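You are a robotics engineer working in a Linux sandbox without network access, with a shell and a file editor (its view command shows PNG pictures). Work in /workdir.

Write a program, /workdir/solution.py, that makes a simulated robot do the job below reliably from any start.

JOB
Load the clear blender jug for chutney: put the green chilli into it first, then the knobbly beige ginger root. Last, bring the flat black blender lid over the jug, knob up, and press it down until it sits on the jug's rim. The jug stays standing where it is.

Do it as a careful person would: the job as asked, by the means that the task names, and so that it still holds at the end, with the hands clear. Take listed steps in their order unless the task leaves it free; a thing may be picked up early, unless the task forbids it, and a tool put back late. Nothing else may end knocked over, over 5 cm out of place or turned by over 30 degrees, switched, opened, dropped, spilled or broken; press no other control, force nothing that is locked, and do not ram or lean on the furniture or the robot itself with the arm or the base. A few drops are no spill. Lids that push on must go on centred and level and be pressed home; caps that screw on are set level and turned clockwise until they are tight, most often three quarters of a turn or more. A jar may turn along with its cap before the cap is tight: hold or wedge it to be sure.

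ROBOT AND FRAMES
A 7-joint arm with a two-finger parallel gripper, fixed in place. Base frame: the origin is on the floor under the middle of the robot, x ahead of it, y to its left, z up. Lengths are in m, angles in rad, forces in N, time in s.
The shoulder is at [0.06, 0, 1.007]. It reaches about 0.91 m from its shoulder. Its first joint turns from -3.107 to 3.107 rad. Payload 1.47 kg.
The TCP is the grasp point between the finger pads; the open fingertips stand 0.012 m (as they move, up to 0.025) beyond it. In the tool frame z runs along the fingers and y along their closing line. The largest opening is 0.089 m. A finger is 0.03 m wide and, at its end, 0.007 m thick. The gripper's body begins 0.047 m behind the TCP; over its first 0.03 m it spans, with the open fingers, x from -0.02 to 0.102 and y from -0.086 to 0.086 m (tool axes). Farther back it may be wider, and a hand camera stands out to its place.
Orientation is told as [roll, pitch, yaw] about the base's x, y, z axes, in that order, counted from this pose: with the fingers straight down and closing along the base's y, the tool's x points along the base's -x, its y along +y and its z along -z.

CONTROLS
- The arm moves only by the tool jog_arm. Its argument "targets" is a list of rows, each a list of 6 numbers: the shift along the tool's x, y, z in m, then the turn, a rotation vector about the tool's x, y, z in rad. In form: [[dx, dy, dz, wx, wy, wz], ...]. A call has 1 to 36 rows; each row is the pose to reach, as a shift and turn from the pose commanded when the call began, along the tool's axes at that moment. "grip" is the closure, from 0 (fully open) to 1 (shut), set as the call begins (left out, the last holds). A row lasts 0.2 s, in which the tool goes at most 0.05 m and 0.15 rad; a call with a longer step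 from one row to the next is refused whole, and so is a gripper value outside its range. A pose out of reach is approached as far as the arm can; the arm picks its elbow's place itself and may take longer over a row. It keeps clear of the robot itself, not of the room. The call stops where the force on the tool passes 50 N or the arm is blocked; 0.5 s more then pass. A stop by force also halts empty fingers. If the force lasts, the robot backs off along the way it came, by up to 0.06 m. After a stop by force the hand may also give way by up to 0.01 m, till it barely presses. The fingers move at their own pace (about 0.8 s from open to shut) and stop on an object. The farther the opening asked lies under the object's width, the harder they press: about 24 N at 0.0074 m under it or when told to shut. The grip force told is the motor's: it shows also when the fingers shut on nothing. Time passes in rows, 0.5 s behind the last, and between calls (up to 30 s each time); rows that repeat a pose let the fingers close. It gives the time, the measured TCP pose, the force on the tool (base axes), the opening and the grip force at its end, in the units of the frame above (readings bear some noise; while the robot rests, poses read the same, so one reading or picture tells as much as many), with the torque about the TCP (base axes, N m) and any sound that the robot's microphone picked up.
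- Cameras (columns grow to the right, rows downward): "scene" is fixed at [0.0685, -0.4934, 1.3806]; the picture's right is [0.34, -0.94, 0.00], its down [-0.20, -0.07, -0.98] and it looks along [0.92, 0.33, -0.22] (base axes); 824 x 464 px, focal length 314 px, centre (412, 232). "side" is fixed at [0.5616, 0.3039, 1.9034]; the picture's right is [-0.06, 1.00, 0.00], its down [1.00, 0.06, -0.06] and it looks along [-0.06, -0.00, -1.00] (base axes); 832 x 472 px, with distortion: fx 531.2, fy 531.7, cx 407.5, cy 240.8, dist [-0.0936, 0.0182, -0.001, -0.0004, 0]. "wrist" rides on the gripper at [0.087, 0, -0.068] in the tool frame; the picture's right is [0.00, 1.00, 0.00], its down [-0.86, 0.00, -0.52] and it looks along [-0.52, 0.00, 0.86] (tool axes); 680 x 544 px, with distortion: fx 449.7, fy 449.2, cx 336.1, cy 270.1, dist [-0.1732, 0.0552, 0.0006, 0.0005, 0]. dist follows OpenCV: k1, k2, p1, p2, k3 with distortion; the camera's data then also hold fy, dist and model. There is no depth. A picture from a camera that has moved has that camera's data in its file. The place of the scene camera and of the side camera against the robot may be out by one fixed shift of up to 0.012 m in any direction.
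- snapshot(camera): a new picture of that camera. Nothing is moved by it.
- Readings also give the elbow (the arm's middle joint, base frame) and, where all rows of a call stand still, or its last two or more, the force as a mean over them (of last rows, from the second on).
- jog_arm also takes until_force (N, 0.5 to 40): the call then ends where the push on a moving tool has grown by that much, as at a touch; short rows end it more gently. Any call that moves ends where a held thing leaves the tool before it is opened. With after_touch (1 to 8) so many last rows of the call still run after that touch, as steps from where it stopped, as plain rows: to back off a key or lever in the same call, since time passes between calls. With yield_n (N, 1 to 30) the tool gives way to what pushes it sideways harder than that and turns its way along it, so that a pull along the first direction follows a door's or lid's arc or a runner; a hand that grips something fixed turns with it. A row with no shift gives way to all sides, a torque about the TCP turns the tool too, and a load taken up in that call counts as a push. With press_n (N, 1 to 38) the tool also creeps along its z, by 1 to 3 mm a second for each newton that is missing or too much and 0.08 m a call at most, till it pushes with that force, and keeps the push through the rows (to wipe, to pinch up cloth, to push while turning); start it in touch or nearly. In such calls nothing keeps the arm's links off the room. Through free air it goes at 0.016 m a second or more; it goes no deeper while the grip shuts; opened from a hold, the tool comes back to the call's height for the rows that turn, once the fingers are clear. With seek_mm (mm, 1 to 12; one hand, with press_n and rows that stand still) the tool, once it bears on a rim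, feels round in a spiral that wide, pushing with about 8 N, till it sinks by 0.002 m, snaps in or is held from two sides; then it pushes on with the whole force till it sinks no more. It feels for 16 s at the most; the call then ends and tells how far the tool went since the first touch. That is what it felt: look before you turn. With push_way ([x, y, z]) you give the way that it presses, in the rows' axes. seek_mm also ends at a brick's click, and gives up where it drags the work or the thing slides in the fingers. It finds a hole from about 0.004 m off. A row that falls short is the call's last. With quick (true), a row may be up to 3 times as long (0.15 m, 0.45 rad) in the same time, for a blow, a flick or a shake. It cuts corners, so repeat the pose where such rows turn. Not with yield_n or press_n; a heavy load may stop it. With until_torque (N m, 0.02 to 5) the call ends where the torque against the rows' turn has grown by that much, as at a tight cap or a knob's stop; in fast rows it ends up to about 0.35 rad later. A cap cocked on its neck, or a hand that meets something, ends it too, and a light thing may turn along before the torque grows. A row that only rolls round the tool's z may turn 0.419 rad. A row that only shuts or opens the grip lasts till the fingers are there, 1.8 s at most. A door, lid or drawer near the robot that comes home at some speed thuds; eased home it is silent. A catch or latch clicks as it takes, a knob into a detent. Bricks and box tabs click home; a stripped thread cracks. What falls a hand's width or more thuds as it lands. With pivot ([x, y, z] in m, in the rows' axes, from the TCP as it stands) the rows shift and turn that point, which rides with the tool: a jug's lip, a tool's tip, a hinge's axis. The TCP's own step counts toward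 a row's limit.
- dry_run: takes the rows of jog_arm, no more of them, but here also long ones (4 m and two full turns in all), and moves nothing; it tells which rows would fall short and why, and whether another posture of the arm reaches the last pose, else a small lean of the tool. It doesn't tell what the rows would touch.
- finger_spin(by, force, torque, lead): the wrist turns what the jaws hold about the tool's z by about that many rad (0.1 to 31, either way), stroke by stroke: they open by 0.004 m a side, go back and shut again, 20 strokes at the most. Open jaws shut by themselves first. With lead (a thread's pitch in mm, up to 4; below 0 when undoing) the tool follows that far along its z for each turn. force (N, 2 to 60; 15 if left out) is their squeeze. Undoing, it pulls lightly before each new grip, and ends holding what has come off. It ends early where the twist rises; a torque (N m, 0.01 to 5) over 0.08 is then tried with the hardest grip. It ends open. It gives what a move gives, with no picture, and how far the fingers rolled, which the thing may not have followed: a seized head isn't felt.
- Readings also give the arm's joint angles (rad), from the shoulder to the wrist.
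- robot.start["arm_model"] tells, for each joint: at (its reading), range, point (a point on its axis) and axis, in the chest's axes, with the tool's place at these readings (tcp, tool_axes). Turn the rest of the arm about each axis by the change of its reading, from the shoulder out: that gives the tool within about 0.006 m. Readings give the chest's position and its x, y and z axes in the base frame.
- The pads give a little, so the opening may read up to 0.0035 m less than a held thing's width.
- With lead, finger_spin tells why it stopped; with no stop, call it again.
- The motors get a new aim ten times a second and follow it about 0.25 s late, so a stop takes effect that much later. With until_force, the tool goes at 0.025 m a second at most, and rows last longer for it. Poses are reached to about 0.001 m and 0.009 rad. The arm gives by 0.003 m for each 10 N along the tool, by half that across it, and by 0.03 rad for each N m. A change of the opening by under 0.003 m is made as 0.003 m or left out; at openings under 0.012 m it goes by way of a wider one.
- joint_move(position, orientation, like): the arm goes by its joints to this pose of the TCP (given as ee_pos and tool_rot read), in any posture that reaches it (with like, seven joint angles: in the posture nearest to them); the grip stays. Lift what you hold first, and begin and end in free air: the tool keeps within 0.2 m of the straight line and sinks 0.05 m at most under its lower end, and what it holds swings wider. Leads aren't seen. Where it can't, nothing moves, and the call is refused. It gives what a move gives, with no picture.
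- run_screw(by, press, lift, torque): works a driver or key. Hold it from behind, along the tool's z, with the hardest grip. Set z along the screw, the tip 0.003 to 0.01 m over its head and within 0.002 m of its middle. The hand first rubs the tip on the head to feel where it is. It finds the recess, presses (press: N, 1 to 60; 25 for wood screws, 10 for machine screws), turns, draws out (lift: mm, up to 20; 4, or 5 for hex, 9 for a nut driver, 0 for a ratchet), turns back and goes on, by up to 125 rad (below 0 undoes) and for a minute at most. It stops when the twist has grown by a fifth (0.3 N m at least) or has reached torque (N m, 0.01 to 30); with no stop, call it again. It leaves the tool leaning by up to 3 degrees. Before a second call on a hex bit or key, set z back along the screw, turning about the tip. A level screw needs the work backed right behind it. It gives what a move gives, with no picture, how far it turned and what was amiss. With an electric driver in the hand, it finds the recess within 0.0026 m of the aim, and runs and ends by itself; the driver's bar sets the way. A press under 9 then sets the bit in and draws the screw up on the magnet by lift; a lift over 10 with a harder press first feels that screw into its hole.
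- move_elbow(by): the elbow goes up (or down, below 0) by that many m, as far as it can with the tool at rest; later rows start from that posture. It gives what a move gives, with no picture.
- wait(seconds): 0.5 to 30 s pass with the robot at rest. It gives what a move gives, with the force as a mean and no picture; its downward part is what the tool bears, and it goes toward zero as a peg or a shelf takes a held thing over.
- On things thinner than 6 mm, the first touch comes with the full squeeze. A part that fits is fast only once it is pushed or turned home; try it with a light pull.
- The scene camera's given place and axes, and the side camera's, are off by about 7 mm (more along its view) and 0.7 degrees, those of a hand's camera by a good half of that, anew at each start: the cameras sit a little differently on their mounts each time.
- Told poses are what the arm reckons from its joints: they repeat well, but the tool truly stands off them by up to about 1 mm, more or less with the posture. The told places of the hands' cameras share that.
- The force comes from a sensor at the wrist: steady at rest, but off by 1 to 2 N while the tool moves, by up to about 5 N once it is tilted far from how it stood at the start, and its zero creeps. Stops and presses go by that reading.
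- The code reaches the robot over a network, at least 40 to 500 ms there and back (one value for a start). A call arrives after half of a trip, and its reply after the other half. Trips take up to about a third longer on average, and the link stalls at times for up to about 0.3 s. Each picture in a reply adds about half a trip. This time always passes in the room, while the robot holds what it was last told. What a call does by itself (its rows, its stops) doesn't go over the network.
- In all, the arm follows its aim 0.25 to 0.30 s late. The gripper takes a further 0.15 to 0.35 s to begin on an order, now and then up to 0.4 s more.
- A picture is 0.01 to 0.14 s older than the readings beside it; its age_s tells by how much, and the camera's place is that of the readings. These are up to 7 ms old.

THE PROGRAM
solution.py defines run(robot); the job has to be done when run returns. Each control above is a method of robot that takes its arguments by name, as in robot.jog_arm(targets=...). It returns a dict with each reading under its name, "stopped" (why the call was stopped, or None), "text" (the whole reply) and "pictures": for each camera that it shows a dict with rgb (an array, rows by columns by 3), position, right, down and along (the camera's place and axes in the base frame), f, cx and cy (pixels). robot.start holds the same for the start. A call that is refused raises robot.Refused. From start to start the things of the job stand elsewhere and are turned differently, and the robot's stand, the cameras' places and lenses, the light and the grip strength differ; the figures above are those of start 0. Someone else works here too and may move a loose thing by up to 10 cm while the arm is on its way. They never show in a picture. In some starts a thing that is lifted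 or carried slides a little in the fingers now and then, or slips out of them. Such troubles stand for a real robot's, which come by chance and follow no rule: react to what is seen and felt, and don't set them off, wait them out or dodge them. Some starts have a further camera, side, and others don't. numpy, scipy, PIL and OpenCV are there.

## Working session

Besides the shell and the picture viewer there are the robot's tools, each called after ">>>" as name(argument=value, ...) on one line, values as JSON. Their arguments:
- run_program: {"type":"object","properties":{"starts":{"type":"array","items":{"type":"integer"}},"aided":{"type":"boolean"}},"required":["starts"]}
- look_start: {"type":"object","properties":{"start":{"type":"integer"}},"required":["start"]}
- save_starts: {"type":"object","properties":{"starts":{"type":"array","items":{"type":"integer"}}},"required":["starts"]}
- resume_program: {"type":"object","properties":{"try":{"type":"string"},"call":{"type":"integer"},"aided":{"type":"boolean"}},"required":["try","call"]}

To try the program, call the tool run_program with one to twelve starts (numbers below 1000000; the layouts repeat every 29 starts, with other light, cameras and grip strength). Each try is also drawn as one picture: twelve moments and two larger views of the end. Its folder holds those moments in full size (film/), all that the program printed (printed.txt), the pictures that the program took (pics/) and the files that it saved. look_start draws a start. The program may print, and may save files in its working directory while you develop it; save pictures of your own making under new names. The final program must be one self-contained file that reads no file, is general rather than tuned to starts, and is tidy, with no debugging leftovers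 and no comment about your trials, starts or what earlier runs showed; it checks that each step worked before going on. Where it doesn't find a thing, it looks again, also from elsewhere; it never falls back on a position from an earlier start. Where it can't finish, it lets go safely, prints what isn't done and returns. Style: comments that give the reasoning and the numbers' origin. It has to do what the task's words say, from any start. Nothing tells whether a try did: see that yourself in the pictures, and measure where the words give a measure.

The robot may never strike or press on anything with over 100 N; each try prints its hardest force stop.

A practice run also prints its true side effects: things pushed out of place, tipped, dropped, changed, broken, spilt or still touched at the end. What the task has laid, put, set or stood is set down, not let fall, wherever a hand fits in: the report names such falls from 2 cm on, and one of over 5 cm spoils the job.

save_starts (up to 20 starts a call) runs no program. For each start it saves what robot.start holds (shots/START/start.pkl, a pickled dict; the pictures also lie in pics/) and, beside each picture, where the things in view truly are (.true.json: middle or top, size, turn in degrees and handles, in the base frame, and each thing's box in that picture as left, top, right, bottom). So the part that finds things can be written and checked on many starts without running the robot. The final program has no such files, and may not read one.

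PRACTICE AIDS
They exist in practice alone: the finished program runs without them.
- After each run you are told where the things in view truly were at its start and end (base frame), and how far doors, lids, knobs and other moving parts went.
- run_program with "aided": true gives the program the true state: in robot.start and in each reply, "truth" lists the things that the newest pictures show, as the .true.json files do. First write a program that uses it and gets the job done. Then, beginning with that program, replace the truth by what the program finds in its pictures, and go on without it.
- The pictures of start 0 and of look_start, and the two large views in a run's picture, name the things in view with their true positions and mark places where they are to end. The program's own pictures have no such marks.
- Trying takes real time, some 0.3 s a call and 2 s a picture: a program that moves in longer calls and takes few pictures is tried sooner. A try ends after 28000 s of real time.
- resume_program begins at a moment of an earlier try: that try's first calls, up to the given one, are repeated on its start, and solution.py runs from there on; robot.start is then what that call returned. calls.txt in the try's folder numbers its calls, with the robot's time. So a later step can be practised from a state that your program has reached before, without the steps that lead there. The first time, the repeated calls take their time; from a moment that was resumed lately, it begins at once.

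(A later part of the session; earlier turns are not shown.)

```bash
cd /workdir && cp dev/core_v10.py solution.py && wc -l dev/core.py && sed -n 1,420p dev/core.py
```

```text
1760 dev/core.py
"""Load the blender jug: the chilli goes in, then the ginger, then the lid is pressed on.

Everything is found with the wrist camera, the only one that can be brought close.  A survey
calibrates that camera and maps the worktop; every thing is looked at again right before the
hand acts on it, and every step is checked by finger gap, touch and picture.

A pose is [x, y, z, roll, lean, heading]: heading is the compass direction of the hand's camera
side, lean swings the fingers toward that side, roll swings them along their closing line.
"""
import copy
import itertools
from collections import namedtuple

import cv2
import numpy as np
from scipy import ndimage
from scipy.optimize import least_squares
from scipy.spatial import ConvexHull, cKDTree
from scipy.spatial.transform import Rotation

# ---- The things' shapes (m), measured in rectified wrist pictures -------------------------------
# Circles that show as edges: (radius, height over the thing's foot, weight in the match).
JUG_RINGS = ((0.0295, 0.028, 1.0),      # steel hub
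             (0.047, 0.022, 0.7),       # black foot
             (0.059, 0.062, 0.5),       # where the bowl turns into the wall
             (0.0695, 0.205, 1.0),      # rim, outside
             (0.0665, 0.205, 0.5))      # rim, inside
LID_RINGS = ((0.072, 0.0215, 1.0),      # edge
             (0.024, 0.035, 0.7))       # knob
LID_PLUG_RING = ((0.060, 0.039, 1.0),)  # shows when the lid lies upside down
JUG_MATCH = 0.27            # a part of the jug matches its rings by 0.3 or more, other things by less
JUG_HEIGHT = 0.205
JUG_WALL = ((0.022, 0.032, 0.062, 0.205), (0.047, 0.051, 0.059, 0.0695))    # heights, radii
# The handle's middle line as (distance from the jug's axis, height), and its tube's radius.
HANDLE = np.array([(0.072, 0.177), (0.098, 0.173), (0.109, 0.158), (0.109, 0.100),
                   (0.100, 0.088), (0.072, 0.072)])
HANDLE_TUBE = 0.0085
LID_RADIUS, LID_HEIGHT = 0.073, 0.039
LID_SHOULDER = 0.0245       # the lid's top beside the knob, over its foot
LID_PLUG = 0.012            # how deep the plug under the lid sinks into the jug
KNOB = 0.050                # the knob's width between the pads
# Per food: its thickness, its area (m^2) and length from above, how steeply it is held over the jug
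# and whether it is tender.  The chilli is as long as the jug is wide, so it would jam if it went in
# level, and it is hollow, so the jaws' full 20 to 30 N may crush it.
FOODS = {"chilli": dict(thick=0.015, area=15.5e-4, length=0.112, slope=0.75, tender=True),
         "ginger": dict(thick=0.026, area=38.5e-4, length=0.097, slope=0.35, tender=False)}
GLOSS = 0.007               # how wide a lamp's white reflection is on the chilli
UTENSIL = 0.03              # how high the utensils on the worktop lie
STOVE = 0.17                # how high the stove stands with what is on it

# ---- The hand (tool frame), from the robot's description and pictures of it ---------------------
FULL_GAP = 0.089
CAMERA = np.array([0.087, 0.0, -0.068])
CAMERA_TILT = 0.544         # at this lean the camera looks straight down: atan(0.52 / 0.86)
FINGERS_DOWN = np.diag([-1.0, 1.0, -1.0])
UP = np.array([0.0, 0.0, 1.0])
EYE = 0.40                  # m; with the camera so high, the fingertips stay 0.07 m over the jug
MARGINS = (0.025, 0.01)     # m kept from the jug, and from other tall things, which are mapped too large
ROW = (0.04, 0.125)         # m and rad per row, a fifth under the robot's limits
TOUCH = 3.5                 # N; a moving tool's force reading is off by up to 2 N
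SKIM = 0.0015               # m between fingertips and worktop, whose height is known to 1 mm
ATTEMPTS = 24               # per thing; enough even if every other carry slips
PRESS = 15.0                # N; firm, yet its sideways part stays too small to shove the jug
DETOUR = 3.0                # the cost of not taking a food at once; sound grasps cost less

# A way to take a food: the hand's pose and opening, the food's width there, how far a utensil is in
# the fingers' way, and whether the grip is a makeshift that only serves to draw it into the open.
Grasp = namedtuple("Grasp", "pose gap width in_way makeshift")
# A way to push a food: the hand's pose behind it, its opening, and its shift from there.
Push = namedtuple("Push", "pose gap shift")


class Setback(Exception):
    """A step went wrong in a way that looking again and retrying may mend."""


class GiveUp(Exception):
    """The job can't be finished."""


# ==== Geometry ===================================================================================

def wrap(angle):
    return (angle + np.pi) % (2 * np.pi) - np.pi


def compass(angle):
    return np.array([np.cos(angle), np.sin(angle), 0.0])


def at_height(places, z):
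    """Points (x, y) of a plan, put on the level z."""
    return np.concatenate([places, np.full(places.shape[:-1] + (1,), z)], -1)


def direction(start, end):
    return np.arctan2(end[1] - start[1], end[0] - start[0])


def axes_of(pose):
    """The tool's axes as columns; takes one pose or an array of them."""
    angles = np.asarray(pose)[..., 3:] + [0, 0, np.pi]
    return Rotation.from_euler("xyz", angles).as_matrix() @ FINGERS_DOWN


def tipped(pose, pivot, normal):
    """The pose turned about the pivot by the least turn that takes the vertical to the normal."""
    axis = np.cross(UP, normal)
    turn = Rotation.from_rotvec(axis * tilt_of(normal) / (np.linalg.norm(axis) + 1e-12)).as_matrix()
    roll, lean, yaw = Rotation.from_matrix(turn @ axes_of(pose) @ FINGERS_DOWN).as_euler("xyz")
    return np.r_[pivot + turn @ (pose[:3] - pivot), roll, lean, pose[5] + wrap(yaw - np.pi - pose[5])]


def moved(pose, shift):
    return np.concatenate([pose[..., :3] + shift, pose[..., 3:]], -1)


def backed(pose, by=0.05):
    """The pose drawn back along the fingers."""
    return moved(pose, -by * axes_of(pose)[..., 2])


def steps(way, shift, turn):
    """Poses along straight legs through the given ones, at most so far apart."""
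    out = []
    for a, b in zip(way, way[1:]):
        n = max(np.linalg.norm((b - a)[:3]) / shift, np.abs((b - a)[3:]).sum() / turn, 1)
        out += list(np.linspace(a, b, int(np.ceil(n)) + 1)[1:])
    return np.array(out)


def tip_reach(gap):
    """How far the fingertips stand beyond the TCP: they ride on links of 0.055 m, which gives
    the described 0.012 m when open and 0.025 m at the most."""
    return np.sqrt(0.055 ** 2 - (gap / 2 - 0.009) ** 2) - 0.030


def hand_spheres(gap):
    """Spheres (x, y, z, radius) that fill the hand at this opening."""
    tip, half = tip_reach(gap), gap / 2
    rods = [((0.037, 0, -0.125, 0.006), (0.093, 0, -0.083, 0.006)),        # camera's stalk
            ((0.093, 0, -0.083, 0.021), (0.093, 0, -0.083, 0.021)),        # camera
            ((-0.040, 0, -0.090, 0.022), (-0.040, 0, -0.106, 0.022)),      # box opposite to it
            ((0, 0, -0.150, 0.046), (0, 0, -0.280, 0.046))]                # wrist
    for side in (-1, 1):
        for x in (-0.0115, 0, 0.0115):                                     # finger
            rods += [((x, side * (half + 0.0035), tip - 0.0035, 0.0035),
                      (x, side * (half + 0.0035), tip - 0.015, 0.0035)),
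                     ((x * 0.8, side * (half + 0.006), tip - 0.020, 0.006),
                      (x * 0.7, side * (half + 0.009), tip - 0.046, 0.009))]
        elbow = (0, side * (0.046 + 0.38 * gap), -0.024 - 0.51 * gap, 0.008)
        rods += [((0, side * (half + 0.012), tip - 0.046, 0.008), elbow),  # knuckles
                 (elbow, (0, side * 0.040, -0.085, 0.008))]
        for x, y in itertools.product((-1, 1), (0.013, 0.039)):            # body
            rods.append(((x * 0.012, side * y, -0.059, 0.013), (x * 0.023, side * y * 0.8, -0.140, 0.016)))
    out = []
    for a, b in np.array(rods, float):
        out += list(np.linspace(a, b, int(np.linalg.norm((b - a)[:3]) / a[3]) + 2))
    return np.array(out)


def handle_line(foot, angle, count=40):
    """Points along the middle of the jug's handle, for one direction of it or several."""
    run_ = np.r_[0, np.cumsum(np.linalg.norm(np.diff(HANDLE, axis=0), axis=1))]
    at = np.linspace(0, run_[-1], count)
    out, height = np.interp(at, run_, HANDLE[:, 0]), np.interp(at, run_, HANDLE[:, 1])
    angle = np.asarray(angle)[..., None]
    return foot + np.stack(np.broadcast_arrays(out * np.cos(angle), out * np.sin(angle), height), -1)


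def circles(feet, normals, radius, height, count=120):
    """One circle of points about each foot, square to its normal: (feet, count, 3)."""
    u = np.cross(normals, [0.6, 0.8, 0.0])
    u /= np.linalg.norm(u, axis=-1, keepdims=True)
    v = np.cross(normals, u)
    t = np.linspace(0, 2 * np.pi, count, endpoint=False)[:, None]
    return (feet + height * normals)[:, None] + radius * (np.cos(t) * u[:, None] + np.sin(t) * v[:, None])


def beside_and_over(beside, over):
    """The distance from an upright cylinder, given how far a point is beside it and over it."""
    return np.where((beside > 0) & (over > 0), np.hypot(beside, over), np.maximum(beside, over))


def tilt_of(normal):
    return float(np.arccos(np.clip(normal[2], -1, 1)))


# ==== Pictures ===================================================================================

class View:
    """A wrist picture with its camera, and a mask of the pixels that the hand leaves free."""

    def __init__(self, picture, pose, gap, mount):
        self.rgb = np.ascontiguousarray(picture["rgb"])
        self.height, self.width = self.rgb.shape[:2]
        self.told_at = np.array(picture["position"], float)
        told = np.column_stack([picture["right"], picture["down"], picture["along"]])
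        self.told_axes = Rotation.from_matrix(told).as_matrix()
        self.K = np.array([[picture["f"], 0, picture["cx"]],
                           [0, picture.get("fy", picture["f"]), picture["cy"]], [0, 0, 1]], float)
        self.dist = np.array(picture.get("dist", np.zeros(5)), float)
        self.pose, self.gap = pose, gap
        # In log brightness, an edge on the black things counts as much as one on the floor.
        self.log = np.log(cv2.GaussianBlur(self.rgb.astype(np.float32).mean(2), (0, 0), 0.7) + 8)
        self.remount(mount)

    def remount(self, mount):
        """Correct the told place by the mount's error: a turn and a shift in the camera's axes."""
        self.axes = self.told_axes @ Rotation.from_rotvec(mount[:3]).as_matrix()
        self.at = self.told_at + self.told_axes @ mount[3:6]
        self.free = np.ones((self.height, self.width), bool)
        tip, tool = tip_reach(self.gap), axes_of(self.pose)
        for side in (-1, 1):
            # A finger and its knuckle as two boxes, 0.003 m larger than they are.
            for thick, end, back in ((0.015, tip + 0.003, -0.03), (0.043, tip - 0.038, -0.045)):
                box = itertools.product((-0.018, 0.018), side * (self.gap / 2 + np.array([-0.003, thick])),
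                                        (end, back))
                self.hide(self.pose[:3] + np.array(list(box)) @ tool.T)

    def hide(self, points):
        """Mask out what the hull of these points covers."""
        mask = self.free.astype(np.uint8)
        cv2.fillConvexPoly(mask, cv2.convexHull(self.project(points).astype(np.int32)), 0)
        self.free, self.fields = mask > 0, {}

    def without(self, mask):
        """A copy of the view in which these pixels, and the edges round them, don't count."""
        view = copy.copy(self)
        view.free, view.fields = self.free & ~ndimage.binary_dilation(mask, iterations=3), {}
        return view

    def project(self, points):
        local = (points - self.at) @ self.axes
        depth = np.maximum(local[..., 2], 1e-3)
        x, y = local[..., 0] / depth, local[..., 1] / depth
        k1, k2, p1, p2, k3 = self.dist
        r2 = np.minimum(x * x + y * y, 1.5)     # the lens model only holds within the picture
        k = 1 + r2 * (k1 + r2 * (k2 + r2 * k3))
        u = self.K[0, 0] * (x * k + 2 * p1 * x * y + p2 * (r2 + 2 * x * x)) + self.K[0, 2]
        v = self.K[1, 1] * (y * k + 2 * p2 * x * y + p1 * (r2 + 2 * y * y)) + self.K[1, 2]
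        return np.clip(np.stack([u, v], -1), -5000, 5000).astype(np.float32)

    def rays(self, pixels):
        """The pixels' directions in the camera's axes."""
        flat = cv2.undistortPointsIter(np.array(pixels, float).reshape(-1, 1, 2), self.K, self.dist, None, None,
                                       (cv2.TERM_CRITERIA_COUNT, 20, 0)).reshape(-1, 2)
        return np.c_[flat, np.ones(len(flat))]

    def on_level(self, pixels, z):
        way = self.rays(pixels) @ self.axes.T
        return self.at + way * ((z - self.at[2]) / np.minimum(way[:, 2], -1e-6))[:, None]

    def read(self, mask, pixels):
        """A mask's values at these pixels; False outside the picture."""
        u, v = np.rint(pixels[..., 0]).astype(int), np.rint(pixels[..., 1]).astype(int)
        inside = (u >= 2) & (v >= 2) & (u < self.width - 2) & (v < self.height - 2)
        return inside & mask[np.clip(v, 0, self.height - 1), np.clip(u, 0, self.width - 1)]

    def sees(self, pixels):
        return self.read(self.free, pixels)

    def plan(self, image, grid, z):
        """The image as a plan of the level z, and where that plan is valid."""
        pixels = self.project(at_height(grid, z))
        return cv2.remap(image, pixels, None, cv2.INTER_LINEAR, borderMode=cv2.BORDER_REPLICATE), self.sees(pixels)

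    def agreement(self, pixels, tangents, blur=0):
        """How well the picture's edges run along the tangents: 1 along, -1 across, 0 on average
        in noise.  Strength hardly counts, so the jug's faint rim weighs as much as its hub."""
        if blur not in self.fields:
            image = cv2.GaussianBlur(self.log, (0, 0), blur) if blur else self.log
            self.fields[blur] = np.dstack(edge_field(image, 0.012 / (1 + blur), self.free))
        field = cv2.remap(self.fields[blur], pixels, None, cv2.INTER_LINEAR)
        x, y = tangents[..., 0], tangents[..., 1]
        return (field[..., 0] * (y * y - x * x) - 2 * field[..., 1] * x * y) / (x * x + y * y + 1e-12)


def edge_field(image, grain, valid):
    """Cosine and sine of twice the gradient's direction, fading out under the grain's level."""
    gx, gy = cv2.Sobel(image, cv2.CV_32F, 1, 0) / 8, cv2.Sobel(image, cv2.CV_32F, 0, 1) / 8
    scale = (valid / (gx * gx + gy * gy + grain ** 2)).astype(np.float32)
    return (gx * gx - gy * gy) * scale, 2 * gx * gy * scale


def bridged(mask, width):
    """The mask with all gaps filled that are narrower than so many pixels."""
    disc = cv2.getStructuringElement(cv2.MORPH_ELLIPSE, (int(width) | 1,) * 2)
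    return cv2.morphologyEx(mask.astype(np.uint8), cv2.MORPH_CLOSE, disc)


def plan_grid(centre, half, cell):
    line = np.arange(-half, half, cell)
    return np.dstack(np.meshgrid(centre[0] + line, centre[1] + line))


def calibrate(views):
    """The camera mount's error and the worktop's height, from features shared by the views.

    The told mount is off by about 4 mm and 0.4 degrees, and the lid has only 4 mm of play.  The
    right mount makes the rays to a feature meet, and most features lie on one level: the worktop.
    """
    sift = cv2.SIFT_create(3000, contrastThreshold=0.015)
    features = []
    for view in views:
        grey = (16 * np.sqrt(view.rgb.mean(2))).astype(np.uint8)       # lifts the dark speckle
        points, marks = sift.detectAndCompute(grey, view.free.astype(np.uint8))
        features.append((view.rays([p.pt for p in points]), marks) if len(points) > 10 else None)
    pairs = []
    for (i, a), (j, b) in itertools.combinations([f for f in enumerate(features) if f[1]], 2):
        for best, second in cv2.BFMatcher().knnMatch(a[1], b[1], k=2):
            if best.distance < 0.8 * second.distance:
                pairs.append((i, j, a[0][best.queryIdx], b[0][best.trainIdx]))
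    if len(pairs) < 200:
        raise Setback("the pictures share too few features")
    first, second, ray_a, ray_b = map(np.array, zip(*pairs))
    told_at, told_axes = np.array([v.told_at for v in views]), np.array([v.told_axes for v in views])

    def meet(x):
        """Per pair: height and range where the rays pass, by how much they miss each other, and
        how far apart they hit the level x[6]."""
        at, axes = told_at + told_axes @ x[3:6], told_axes @ Rotation.from_rotvec(x[:3]).as_matrix()
        a, b = np.einsum("nij,nj->ni", axes[first], ray_a), np.einsum("nij,nj->ni", axes[second], ray_b)
        base, across = at[second] - at[first], np.cross(a, b)
        size = np.linalg.norm(across, axis=1) + 1e-9
        reach = (np.cross(base, b) * across).sum(1) / size ** 2
        hits = [at[k] + ray * ((x[6] - at[k, 2]) / ray[:, 2])[:, None] for k, ray in ((first, a), (second, b))]
        return at[first, 2] + reach * a[:, 2], reach, (base * across).sum(1) / size, (hits[0] - hits[1])[:, :2]

    x = np.zeros(7)
    heights, reach, miss, _ = meet(x)
    heights = heights[(abs(miss) < 0.015) & (reach > 0.15) & (reach < 0.9)]    # not floor, not hand
    if len(heights) < 100:
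        raise Setback("no worktop shows in the pictures")
    x[6] = heights[np.argmax([(abs(heights - z) < 0.008).sum() for z in heights])]
    for tolerance in (0.015, 0.006, 0.003, 0.002):
        _, reach, miss, apart = meet(x)
        level = np.linalg.norm(apart, axis=1) < tolerance
        other = ~level & (abs(miss) < tolerance) & (reach > 0.15) & (reach < 1.6)

        def errors(y):
            # Each in units of its spread: half a pixel, one pixel, and the mount's described error.
            _, _, missed, split = meet(y)
            return np.r_[split[level].ravel() / 0.0007, missed[other] / (0.002 * reach[other]),
                         y[:3] / 0.005, y[3:6] / 0.003]

        x = least_squares(errors, x, loss="soft_l1", x_scale=0.005).x
    if level.sum() < 60:
        raise Setback("the camera's calibration doesn't settle")
    return x[:6], x[6]


def map_worktop(views, top, centre, home, low_things):
    """The worktop's front edge, as lines for inset(), and the points round the centre, from 0.05 m
    to the stove's height, where something may stand.

    Space is free where a camera looked through it onto the worktop's speckle as a second view
    shows it too, into the outline of a low thing, or onto the floor between the worktop and home.
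    """
    half, cell = 0.66, 0.0015
    grid, speckle, valids = plan_grid(centre, half, cell), [], []
    for view in views:
        plan, valid = view.plan(view.log, grid, top)
        fine = cv2.GaussianBlur(plan, (0, 0), 0.7) - cv2.GaussianBlur(plan, (0, 0), 3)
        speckle.append(fine / np.sqrt(cv2.GaussianBlur(fine * fine, (0, 0), 4) + 0.004 ** 2) * valid)
        valids.append(valid[2::4, 2::4])
    grid, cell = grid[2::4, 2::4], 4 * cell
    bare = np.zeros((len(views),) + grid.shape[:2], bool)
    for (i, a), (j, b) in itertools.combinations(enumerate(speckle), 2):
        if np.linalg.norm(views[i].at - views[j].at) < 0.06:
            continue                            # from one place, everything looks alike
        # Bare worktop correlates by about 0.8, anything else by under 0.4.
        alike = cv2.GaussianBlur(cv2.resize(a * b, grid.shape[1::-1], interpolation=cv2.INTER_AREA), (0, 0), 1.7)
        bare[[i, j]] |= ndimage.binary_opening(alike > 0.5, iterations=2)
    # Chance likenesses, and edges of other things on that level, make patches of up to 0.01 m^2;
    # the worktop in view has about 0.4 m^2.
    patches, _ = ndimage.label(bare.any(0))
    worktop = (patches > 0) & (np.bincount(patches.ravel())[patches] * cell ** 2 > 0.03)
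    if not worktop.any():
        raise Setback("no bare worktop shows in the pictures")
    sides = ConvexHull(grid[worktop]).equations
    edge = sides[sides @ np.r_[home[:2], 1] > 0]
    floor = inset(edge, grid) < 0.02
    known = floor | np.any([inset(ConvexHull(thing[:, :2]).equations, grid) > 0 for thing in low_things], 0)
    # Thin utensils, with what they hide, leave strips of up to 0.06 m in the masks.
    clear = [bridged(b | known, 0.063 / cell) * v for b, v in zip(bare, valids)]
    near, points = grid[~floor], []
    for height in np.arange(0.05, STOVE + 0.001, 0.01):
        free = np.zeros(len(near), bool)
        for view, mask in zip(views, clear):
            behind = view.at[:2] + (near - view.at[:2]) / (1 - height / (view.at[2] - top))
            free |= ndimage.map_coordinates(mask, ((behind - grid[0, 0]) / cell).T[::-1], order=0) > 0
        points.append(at_height(near[~free], top + height))
    return edge, np.vstack(points)


def inset(edge, points):
    """How far points lie behind the lines of a convex edge."""
    return -(points[..., :2] @ edge[:, :2].T + edge[:, 2]).max(-1)


def ring_match(views, rings, feet, normals=UP, blur=0):
    """For each foot: the summed edge agreement along the rings, and how many views' worth of them
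    was visible."""
    feet = np.atleast_2d(feet)
    normals = np.broadcast_to(normals, feet.shape)
    total, seen, whole = np.zeros(len(feet)), np.zeros(len(feet)), sum(ring[2] for ring in rings)
    for (radius, height, weight), view in itertools.product(rings, views):
        pixels = view.project(circles(feet, normals, radius, height))
        tangents = np.roll(pixels, -1, 1) - np.roll(pixels, 1, 1)
        total += weight / whole * view.agreement(pixels, tangents, blur).mean(1)
        seen += weight / whole * view.sees(pixels).mean(1)
    return total, seen


def ring_refine(views, rings, foot, normal=UP):
    """The best foot within 4 mm on the same level, its match (0.6 to 0.8 for the thing itself,
    under 0.35 for anything else) and the share of the rings seen."""
    feet = foot + np.mgrid[-10:11, -10:11, 0:1].reshape(3, -1).T * 0.0004
    total, seen = ring_match(views, rings, feet, normal)
```

```bash
cd /workdir && sed -n 420,800p dev/core.py
```

```text
    total, seen = ring_match(views, rings, feet, normal)
    weight, best = np.maximum(total - 0.75 * total.max(), 0) + 1e-12, total.argmax()
    # The added 0.1 keeps a scrap of a ring from passing for the whole thing.
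    return weight @ feet / weight.sum(), total[best] / (seen[best] + 0.1), seen[best]


def ring_search(views, rings, centre, half):
    """The foot of the upright thing with these rings on the centre's level, or None."""
    cell = 0.0015                               # about a pixel from the survey's height
    grid = plan_grid(centre, half + 0.075, cell)
    total, seen = np.zeros((2,) + grid.shape[:2], np.float32)
    for radius, height, weight in rings:
        size = int(radius / cell) + 2
        y, x = np.mgrid[-size:size + 1, -size:size + 1].astype(np.float32)
        square = x * x + y * y + 1e-6
        ring = np.exp(-0.5 * ((np.sqrt(square) - radius / cell) / 0.6) ** 2)
        ring *= weight / sum(r[2] for r in rings) / ring.sum()
        sums = np.zeros((3,) + grid.shape[:2], np.float32)
        for view in views:
            plan, valid = view.plan(view.log, grid, centre[2] + height)
            sums += np.array([*edge_field(plan, 0.015, valid), valid], np.float32)
        parts = [cv2.filter2D(part, -1, ring * kernel, borderType=cv2.BORDER_CONSTANT)
                 for part, kernel in zip(sums, ((x * x - y * y) / square, 2 * x * y / square, 1))]
        total, seen = total + parts[0] + parts[1], seen + parts[2]
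    score, found = total / (seen + 0.5), []
    for _ in range(3):
        row, column = np.unravel_index(score.argmax(), score.shape)
        foot, match, share = ring_refine(views, rings, np.r_[grid[row, column], centre[2]])
        if match > 0.42 and share > 0.35:
            found.append((match * share / (share + 0.5), foot))
        cv2.circle(score, (int(column), int(row)), 12, -1, -1)
    return max(found, key=lambda f: f[0])[1] if found else None


def handle_direction(views, foot):
    """The compass direction in which both flanks of the handle's tube show best."""
    angles = np.radians(np.arange(0, 360, 2.0))
    line = handle_line(foot, angles)
    along = np.gradient(line, axis=1)
    total, seen = 0, 0
    for view, side in itertools.product(views, (-1, 1)):
        across = np.cross(along, line - view.at)
        flank = line + side * HANDLE_TUBE * across / np.linalg.norm(across, axis=-1, keepdims=True)
        pixels = view.project(flank)
        total = total + view.agreement(pixels, view.project(flank + along) - pixels).mean(1)
        seen = seen + view.sees(pixels).mean(1)
    return angles[np.argmax(total / (seen + 1))]


def find_lid(views, centre, half):
    """The foot of a lid that lies on the centre's level, or partly on a utensil, or None."""
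    for rise in (0, 0.005, 0.01, 0.015):
        foot = ring_search(views, LID_RINGS, centre + rise * UP, half)
        if foot is not None:
            return foot
    return None


def lid_outline(foot):
    """The worktop that the lid and its shadow hide in a slanting view."""
    return circles(foot[None], UP[None], LID_RADIUS + 0.012, 0, 24)[0]


def fit_lid(views, foot, normal, shift, tilt):
    """The lid's foot, normal and match near a guess that may be off by so much shift and tilt.

    A random search that narrows in on the best matches, first in blurred pictures, where an edge
    draws from farther off.
    """
    random = np.random.default_rng(0)
    u = np.cross(normal, [0.6, 0.8, 0.0])
    u /= np.linalg.norm(u)
    sideways = np.array([u, np.cross(normal, u)])
    # The lid is varied about the middle of its edge, so that shift and tilt hardly mix.
    edge = LID_RINGS[0][1]

    def lids(x):
        normals = normal + x[:, 3:] @ sideways
        normals /= np.linalg.norm(normals, axis=1, keepdims=True)
        return foot + edge * (normal - normals) + x[:, :3], normals

    spread = np.array([shift] * 3 + [tilt] * 2) / 2
    mean, cover = np.zeros(5), np.diag(spread ** 2)
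    for blur in (4, 4, 4, 2, 2, 2, 0, 0, 0, 0, 0):
        x = random.multivariate_normal(mean, cover, 1500)
        total, seen = ring_match(views, LID_RINGS, *lids(x), blur)
        best = x[np.argsort(-total / (seen + 0.1))[:40]]
        mean, cover = best.mean(0), 2.5 * np.cov(best.T) + np.diag((spread / 200) ** 2)
    feet, normals = lids(mean[None])
    total, seen = ring_match(views, LID_RINGS, feet, normals)
    return feet[0], normals[0], total[0] / (seen[0] + 0.1)


def worktop_colour(views):
    """The colour of the dark grey that fills most of the pictures; it shows the colour cast."""
    pixels = np.vstack([v.rgb[::4, ::4][v.free[::4, ::4]] for v in views]).astype(np.float32)
    dark = pixels[pixels.mean(1) < np.percentile(pixels.mean(1), 60)]
    return np.median(dark, axis=0) + 1


def food_mask(view, name, grey):
    """Pixels of the food's colour.  Without the cast, red : green : blue is about 0.5 : 1 : 0.37
    on the chilli and 1.2 : 1 : 0.64 on the ginger; the bounds lie halfway to grey and to wood."""
    red, green, blue = cv2.split(cv2.GaussianBlur(view.rgb, (0, 0), 0.8) / (grey / grey.mean()) + 2)
    if name == "chilli":
        return (green > 1.18 * red) & (green > 1.3 * blue) & (green > 22)
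    return (red > 1.38 * blue) & (green > 1.22 * blue) & (red > 1.04 * green) & (red < 1.42 * green) & (red > 60)


def food_blobs(view, name, grey):
    """The outlines, in pixels, of the patches that have the food's colour."""
    def outlines(mask):
        mask = bridged(mask, GLOSS * view.K[0, 0] / EYE)
        found = cv2.findContours(mask, cv2.RETR_EXTERNAL, cv2.CHAIN_APPROX_NONE)[0]
        return [outline for outline in found if cv2.contourArea(outline) >= 150]

    blobs, light = [], cv2.GaussianBlur(view.rgb[..., 1], (0, 0), 0.8)
    for outline in outlines(food_mask(view, name, grey) & view.free):
        inside = cv2.drawContours(np.zeros_like(light), [outline], 0, 1, -1) > 0
        # The ginger is twice as bright as the worktop or more; oil has its hue but is dark.
        if name == "chilli" or np.median(view.rgb[inside, 0]) > 1.9 * grey[0]:
            blobs.append(outline)
        # Its image in the stove's steel front may join it, and is half as bright as the ginger.
        bright = inside & (light > 0.6 * np.percentile(light[inside], 75))
        if name == "ginger" and bright.sum() < 0.85 * inside.sum() and light[bright].mean() > 2.5 * grey[1]:
            blobs += outlines(bright)
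    return [outline[:, 0].astype(float) for outline in blobs]


class Food:
    """A food's outline on the level of its middle, from its outline in a view."""

    def __init__(self, name, view, pixels, z):
        self.name, self.view, self.pixels = name, view, pixels
        self.outline = view.on_level(pixels, z)
        moments = cv2.moments((self.outline[:, :2] * 1000).astype(np.float32))
        self.area = max(moments["m00"], 1e-6) / 1e6
        self.middle = np.array([moments["m10"] / self.area / 1e9, moments["m01"] / self.area / 1e9, z])
        self.angle = 0.5 * np.arctan2(2 * moments["mu11"], moments["mu20"] - moments["mu02"])
        self.length = np.ptp(self.outline @ compass(self.angle))
        self.whole = all(view.sees(pixels + step).all() for step in itertools.product((-3, 3), repeat=2))

    def likeness(self):
        """1 at the food's own size, 0.6 at a quarter more or less area or a sixth in length."""
        own = FOODS[self.name]
        off = np.log(self.area / own["area"]) / 0.25, np.log(self.length / own["length"] + 1e-6) / 0.17
        return np.exp(-0.5 * np.square(off).sum())

    def core(self):
        """Points at least 2 mm inside the outline: they show the food's colour from any side."""
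        polygon = (self.outline[:, :2] * 1000).astype(np.float32)
        grid = plan_grid(self.middle, 0.07, 0.003).reshape(-1, 2)
        grid = grid[[cv2.pointPolygonTest(polygon, tuple(1000 * p), True) > 2 for p in grid]]
        return at_height(grid, self.middle[2])


def find_food(views, name, grey, top, near=None, least=0.1):
    """The food on the worktop that most views agree on, as the view from most nearly above shows
    it, or None.  Things of its colour at other heights don't line up between the views."""
    z = top + FOODS[name]["thick"] / 2
    found = [Food(name, view, pixels, z) for view in views for pixels in food_blobs(view, name, grey)]
    found = [f for f in found if f.likeness() > least / 5]
    if near is not None:                        # twice as far as someone may have moved it
        found = [f for f in found if np.linalg.norm(f.middle - near) < 0.2]
    groups = [[g for g in found if np.linalg.norm(g.middle - f.middle) < 0.025] for f in found]
    group = max(groups, key=lambda foods: sum(f.likeness() for f in foods), default=[])
    if sum(f.likeness() for f in group) < least:
        return None
    return max(group, key=lambda f: f.whole + 0.5 * f.likeness() - 3 * np.linalg.norm((f.view.at - f.middle)[:2]))


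def coverage(view, food, grey):
    """How much of the food's place, as far as the view sees it, still shows the food's colour."""
    points = food.core()
    pixels = view.project(points)
    pixels = pixels[view.sees(pixels)]
    if len(pixels) < 5:
        return 0.0
    scale = view.K[0, 0] / np.linalg.norm(points - view.at, axis=1).min()
    return view.read(bridged(food_mask(view, food.name, grey), GLOSS * scale) > 0, pixels).mean()


def low_clutter(food, grey, top):
    """Points of the utensils near the food: whatever is strongly coloured, or thin and bright."""
    view, grid, level = food.view, plan_grid(food.middle, 0.15, 0.002), top + UTENSIL / 2
    plan, valid = view.plan(view.rgb, grid, level)
    plan = plan / (grey / grey.mean()) + 4
    light = cv2.GaussianBlur(plan.mean(2), (0, 0), 0.8)
    coloured = plan.max(2) > 1.6 * plan.min(2)
    glinting = light > 1.9 * ndimage.grey_opening(light, size=9)
    own = view.plan(food_mask(view, food.name, grey).astype(np.float32), grid, level)[0] > 0.2
    patches, _ = ndimage.label((coloured | glinting) & valid & ~ndimage.binary_dilation(own, iterations=2))
    # A patch of under 1 cm^2 is a glint on the worktop or the chilli's pale stalk.
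    places = grid[(patches > 0) & (np.bincount(patches.ravel())[patches] > 25)]
    return np.vstack([at_height(places, top + z) for z in np.arange(UTENSIL, 0, -0.004)])


def grips_on(food, widely):
    """Ways to pinch the food, best first: (cost, middle, direction across the pads, width).

    A good pinch touches at two points that face each other, well inside the 0.03 m wide pads,
    on a line through the food's middle of mass.  Sought widely, its ends count too.
    """
    # A slim food is swung square to the pads, so only a stout one may be taken well askew.
    grips, stout = [], food.area / food.length > 0.025
    most_turn, most_slide = 1.5 if widely and stout else 0.5, 0.06 if widely else 0.036
    for turn, slide in itertools.product(np.arange(-most_turn, most_turn + 0.05, 0.1),
                                         np.arange(-most_slide, most_slide + 0.002, 0.004)):
        along, across = compass(food.angle + turn), compass(food.angle + turn + np.pi / 2)
        x, y = (food.outline - food.middle) @ along - slide, (food.outline - food.middle) @ across
        under, waist = abs(x) < 0.016, y[abs(x) < 0.003]
        if len(waist) < 4:
            continue
        x, y = x[under], y[under]
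        left, right = x[y > y.max() - 0.0012], x[y < y.min() + 0.0012]
        width = np.ptp(y)
        skew = max(left.min() - right.max(), right.min() - left.max(), 0) / width
        outermost = max(abs(left).min(), abs(right).min())
        if np.ptp(waist) > 0.007 and width < FULL_GAP - 0.012 and skew < 0.5:
            askew = abs(turn) * (0.5 if stout and width > 0.04 else 4)
            thin = max(0.014 - np.ptp(waist), 0) / 0.002
            # A cost of 1 is as bad as a grip 0.02 m off the middle of mass.
            cost = abs(slide) / 0.02 + 4 * skew + max(outermost - 0.007, 0) / 0.008 + askew + thin
            middle = food.middle + slide * along + across * (y.max() + y.min()) / 2
            grips.append((cost, middle, food.angle + turn, width))
    # Of grips within 7 mm and 0.2 rad of each other, the best stands for all.
    distinct = []
    for grip in sorted(grips, key=lambda grip: grip[0]):
        if all(np.linalg.norm(grip[1] - g[1]) > 0.007 or abs(grip[2] - g[2]) > 0.21 for g in distinct):
            distinct.append(grip)
    return distinct[:70 if widely else 16]


def lowered(poses, gap, width, ground):
    """Poses with the TCP at a grip's middle, shifted so that the fingertips skim the ground with the
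    pads on both sides of that middle; and how far each lets the fingertips reach past it."""
    tools, lean, height = axes_of(poses), abs(poses[:, 4]) + 1e-6, poses[:, 2] - ground - SKIM
    # A leaning pad stands on a corner.  The food goes in the middle of the pad's level cut at its
    # height, which runs from one long edge to the tip's edge or to the other long edge.
    behind = height * np.tan(lean)
    cut = (np.minimum(height / np.tan(lean), 0.03 / np.cos(lean) - behind) - behind) / 2
    side = np.where(poses[:, 4] > 0, -1.0, 1.0)
    in_pad = np.c_[side * (0.015 - cut * np.cos(lean) - height * np.sin(lean)), 0 * cut,
                   tip_reach(width) + cut * np.sin(lean) - height * np.cos(lean)]
    places = poses[:, :3] - np.einsum("nij,nj->ni", tools, in_pad)
    corners = np.array([(x, y * (g / 2 + 0.007), tip_reach(g)) for g in (gap, width)
                        for x in (-0.015, 0.015) for y in (-1, 1)])
    rise = ground + SKIM - places[:, 2] - (tools[:, 2] @ corners.T).min(1)
    places -= tools[:, :, 2] * (rise / -tools[:, 2, 2])[:, None]
    return np.c_[places, poses[:, 3:]], height - rise


def behind_food(food, angles, way, lane):
    """Poses, one for each set of angles, in which shut fingers skim the ground 6 mm behind the food,
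    ready to push it this way and so far to the left of its middle; and how far each finger's slope
    hangs over its toe, the part that meets the food's flank."""
    thick, left = FOODS[food.name]["thick"], np.cross(UP, way)
    poses = np.c_[np.zeros((len(angles), 3)), angles]
    # The four edges of the shut fingers, which thicken by 1 mm in 4 on either side.
    edges = np.array([(x, y * (0.007 + up / 4), tip_reach(0) - up)
                      for x in (-0.015, 0.015) for y in (-1, 1) for up in np.arange(0, 0.04, 0.002)])
    points = edges @ axes_of(poses).transpose(0, 2, 1)
    rise = SKIM - points[..., 2].min(1)
    ahead, aside, height = points @ way, points @ left, points[..., 2] + rise[:, None]
    toe, beside = height < 0.6 * thick, height < thick + 0.003
    toe_front, front = (np.where(part, ahead, -1).max(1, keepdims=True) for part in (toe, beside))
    leading = toe & (ahead > toe_front - 0.003)
    across = lane - (aside * leading).sum(1, keepdims=True) / leading.sum(1, keepdims=True)
    x, y = (food.outline - food.middle) @ way, (food.outline - food.middle) @ left - across
    in_lane = ((y > np.where(beside, aside, 1).min(1, keepdims=True) - 0.005)
               & (y < np.where(beside, aside, -1).max(1, keepdims=True) + 0.005))
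    along = np.where(in_lane, x, 1).min(1, keepdims=True) - 0.006 - front
    poses[:, :3] = food.middle + along * way + across * left + (rise[:, None] - thick / 2) * UP
    return poses, (front - toe_front)[:, 0]


# ==== The arm ====================================================================================

class Arm:
    """Moves the hand through poses and keeps its last readings."""

    def __init__(self, robot):
        self.robot = robot
        model = robot.start["arm_model"]
        joints, tcp, along = np.array(model["point"]), np.array(model["tcp"]), np.array(model["axis"][6])
        chest = np.array(robot.start["chest axes"]).T
        self.shoulder = robot.start["chest position"] + chest @ joints[1]
        self.upper, self.fore = np.linalg.norm(joints[3] - joints[1]), np.linalg.norm(joints[5] - joints[3])
        # The forearm is cranked: its axis dips by this much under the line from elbow to wrist.
        self.crank = np.arccos((joints[5] - joints[3]) @ model["axis"][4] / self.fore)
        self.wrist_back = (tcp - joints[5]) @ along
        self.wrist_aside = np.linalg.norm(tcp - joints[5] - self.wrist_back * along)
        self.note(robot.start)
        self.asked = self.gap           # the opening last asked for

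    def note(self, reply):
        roll, lean, yaw = reply["tool_rot"]
        self.pose = np.r_[reply["ee_pos"], roll, lean, self.heading_at(reply["ee_pos"], yaw - np.pi)]
        self.gap, self.reply = reply["finger_gap"], reply
        return reply

    def bearing(self, point):
        return direction(self.shoulder, point)

    def distance(self, points):
        return np.linalg.norm(np.asarray(points)[..., :2] - self.shoulder[:2], axis=-1)

    def heading_at(self, point, heading):
        """The last joint is in the middle of its range when the camera faces away from the robot,
        so headings are counted within half a turn of that."""
        return self.bearing(point) + wrap(heading - self.bearing(point))

    def around(self, bearing, distance, z, lean, turn=0.0):
        x, y, _ = self.shoulder + distance * compass(bearing)
        return np.array([x, y, z, 0, lean, bearing + turn])

    def wrists(self, poses):
        """Where the wrist joint is when it lies as near to the shoulder as it can."""
        along = axes_of(poses)[..., 2]
        back = poses[..., :3] - self.wrist_back * along
        inward = self.shoulder - back
        inward = inward - along * (inward * along).sum(-1, keepdims=True)
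        return back + self.wrist_aside * inward / np.linalg.norm(inward, axis=-1, keepdims=True)

    def spare_reach(self, poses):
        """How far the arm is from being stretched, or folded to under 0.28 m."""
        length = np.linalg.norm(self.wrists(poses) - self.shoulder, axis=-1)
        return np.minimum(self.upper + self.fore - length, length - 0.28)

    def wrist_bend(self, poses):
        """The angle between the forearm and the fingers, with the elbow up."""
        x, y, z = np.moveaxis(self.wrists(poses) - self.shoulder, -1, 0)
        out, length = np.hypot(x, y), np.sqrt(x * x + y * y + z * z)
        at_wrist = np.arccos(np.clip((self.fore ** 2 + length ** 2 - self.upper ** 2) / (2 * self.fore * length), -1, 1))
        rise = np.arctan2(z, out) - at_wrist - self.crank
        forearm = np.stack([np.cos(rise) * x / out, np.cos(rise) * y / out, np.sin(rise)], -1)
        return np.arccos(np.clip((forearm * axes_of(poses)[..., 2]).sum(-1), -1, 1))

    def rows(self, poses):
        tool = axes_of(self.pose)
        turns = Rotation.from_matrix(tool.T @ axes_of(poses)).as_rotvec()
        return np.c_[(poses[:, :3] - self.pose[:3]) @ tool, turns].tolist()

    def can_follow(self, way):
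        reply = self.robot.dry_run(targets=self.rows(steps([self.pose, *way], 0.1, 0.3)[:36]))
        return "row" not in str(reply.get("would fall short", "")).split("(")[0]

    def follow(self, way):
        """Go through these poses in free air."""
        # Rows count from the commanded pose, which a press leaves too deep; a second go mends that.
        for leg in (way, way[-1:]):
            poses = steps([self.pose, *leg], *ROW)
            poses = np.vstack([poses, poses[-1]])   # a row to settle in, so that pictures are sharp
            for start in range(0, len(poses), 36):
                self.note(self.robot.jog_arm(targets=self.rows(poses[start:start + 36])))
                if self.reply["stopped"]:
                    raise Setback("a move was stopped: " + self.reply["stopped"])
            if not self.misses(way[-1], 0.008):
                return
        raise Setback("the arm fell short of a pose")

    def misses(self, pose, limit):
        turn = Rotation.from_matrix(axes_of(self.pose).T @ axes_of(pose)).magnitude()
        return np.linalg.norm(self.pose[:3] - pose[:3]) > limit or turn > 10 * limit

    def settle(self, pose):
        """Take out what a long move leaves over: its rows count from a pose known to 0.009 rad."""
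        for _ in range(2):
            if self.misses(pose, 0.0012):
                self.follow([pose])

    def feel(self, pose, step=0.003):
        """Creep to the pose; True if something was touched on the way.  The arm stops 0.25 s late,
        so at 3 mm a row it presses 4 mm, or about 12 N, past a touch."""
        poses = steps([self.pose, pose], step, 0.03)
        for start in range(0, len(poses), 36):
            self.note(self.robot.jog_arm(targets=self.rows(poses[start:start + 36]), until_force=TOUCH))
            if self.reply["stopped"]:
                return True
        return False
```

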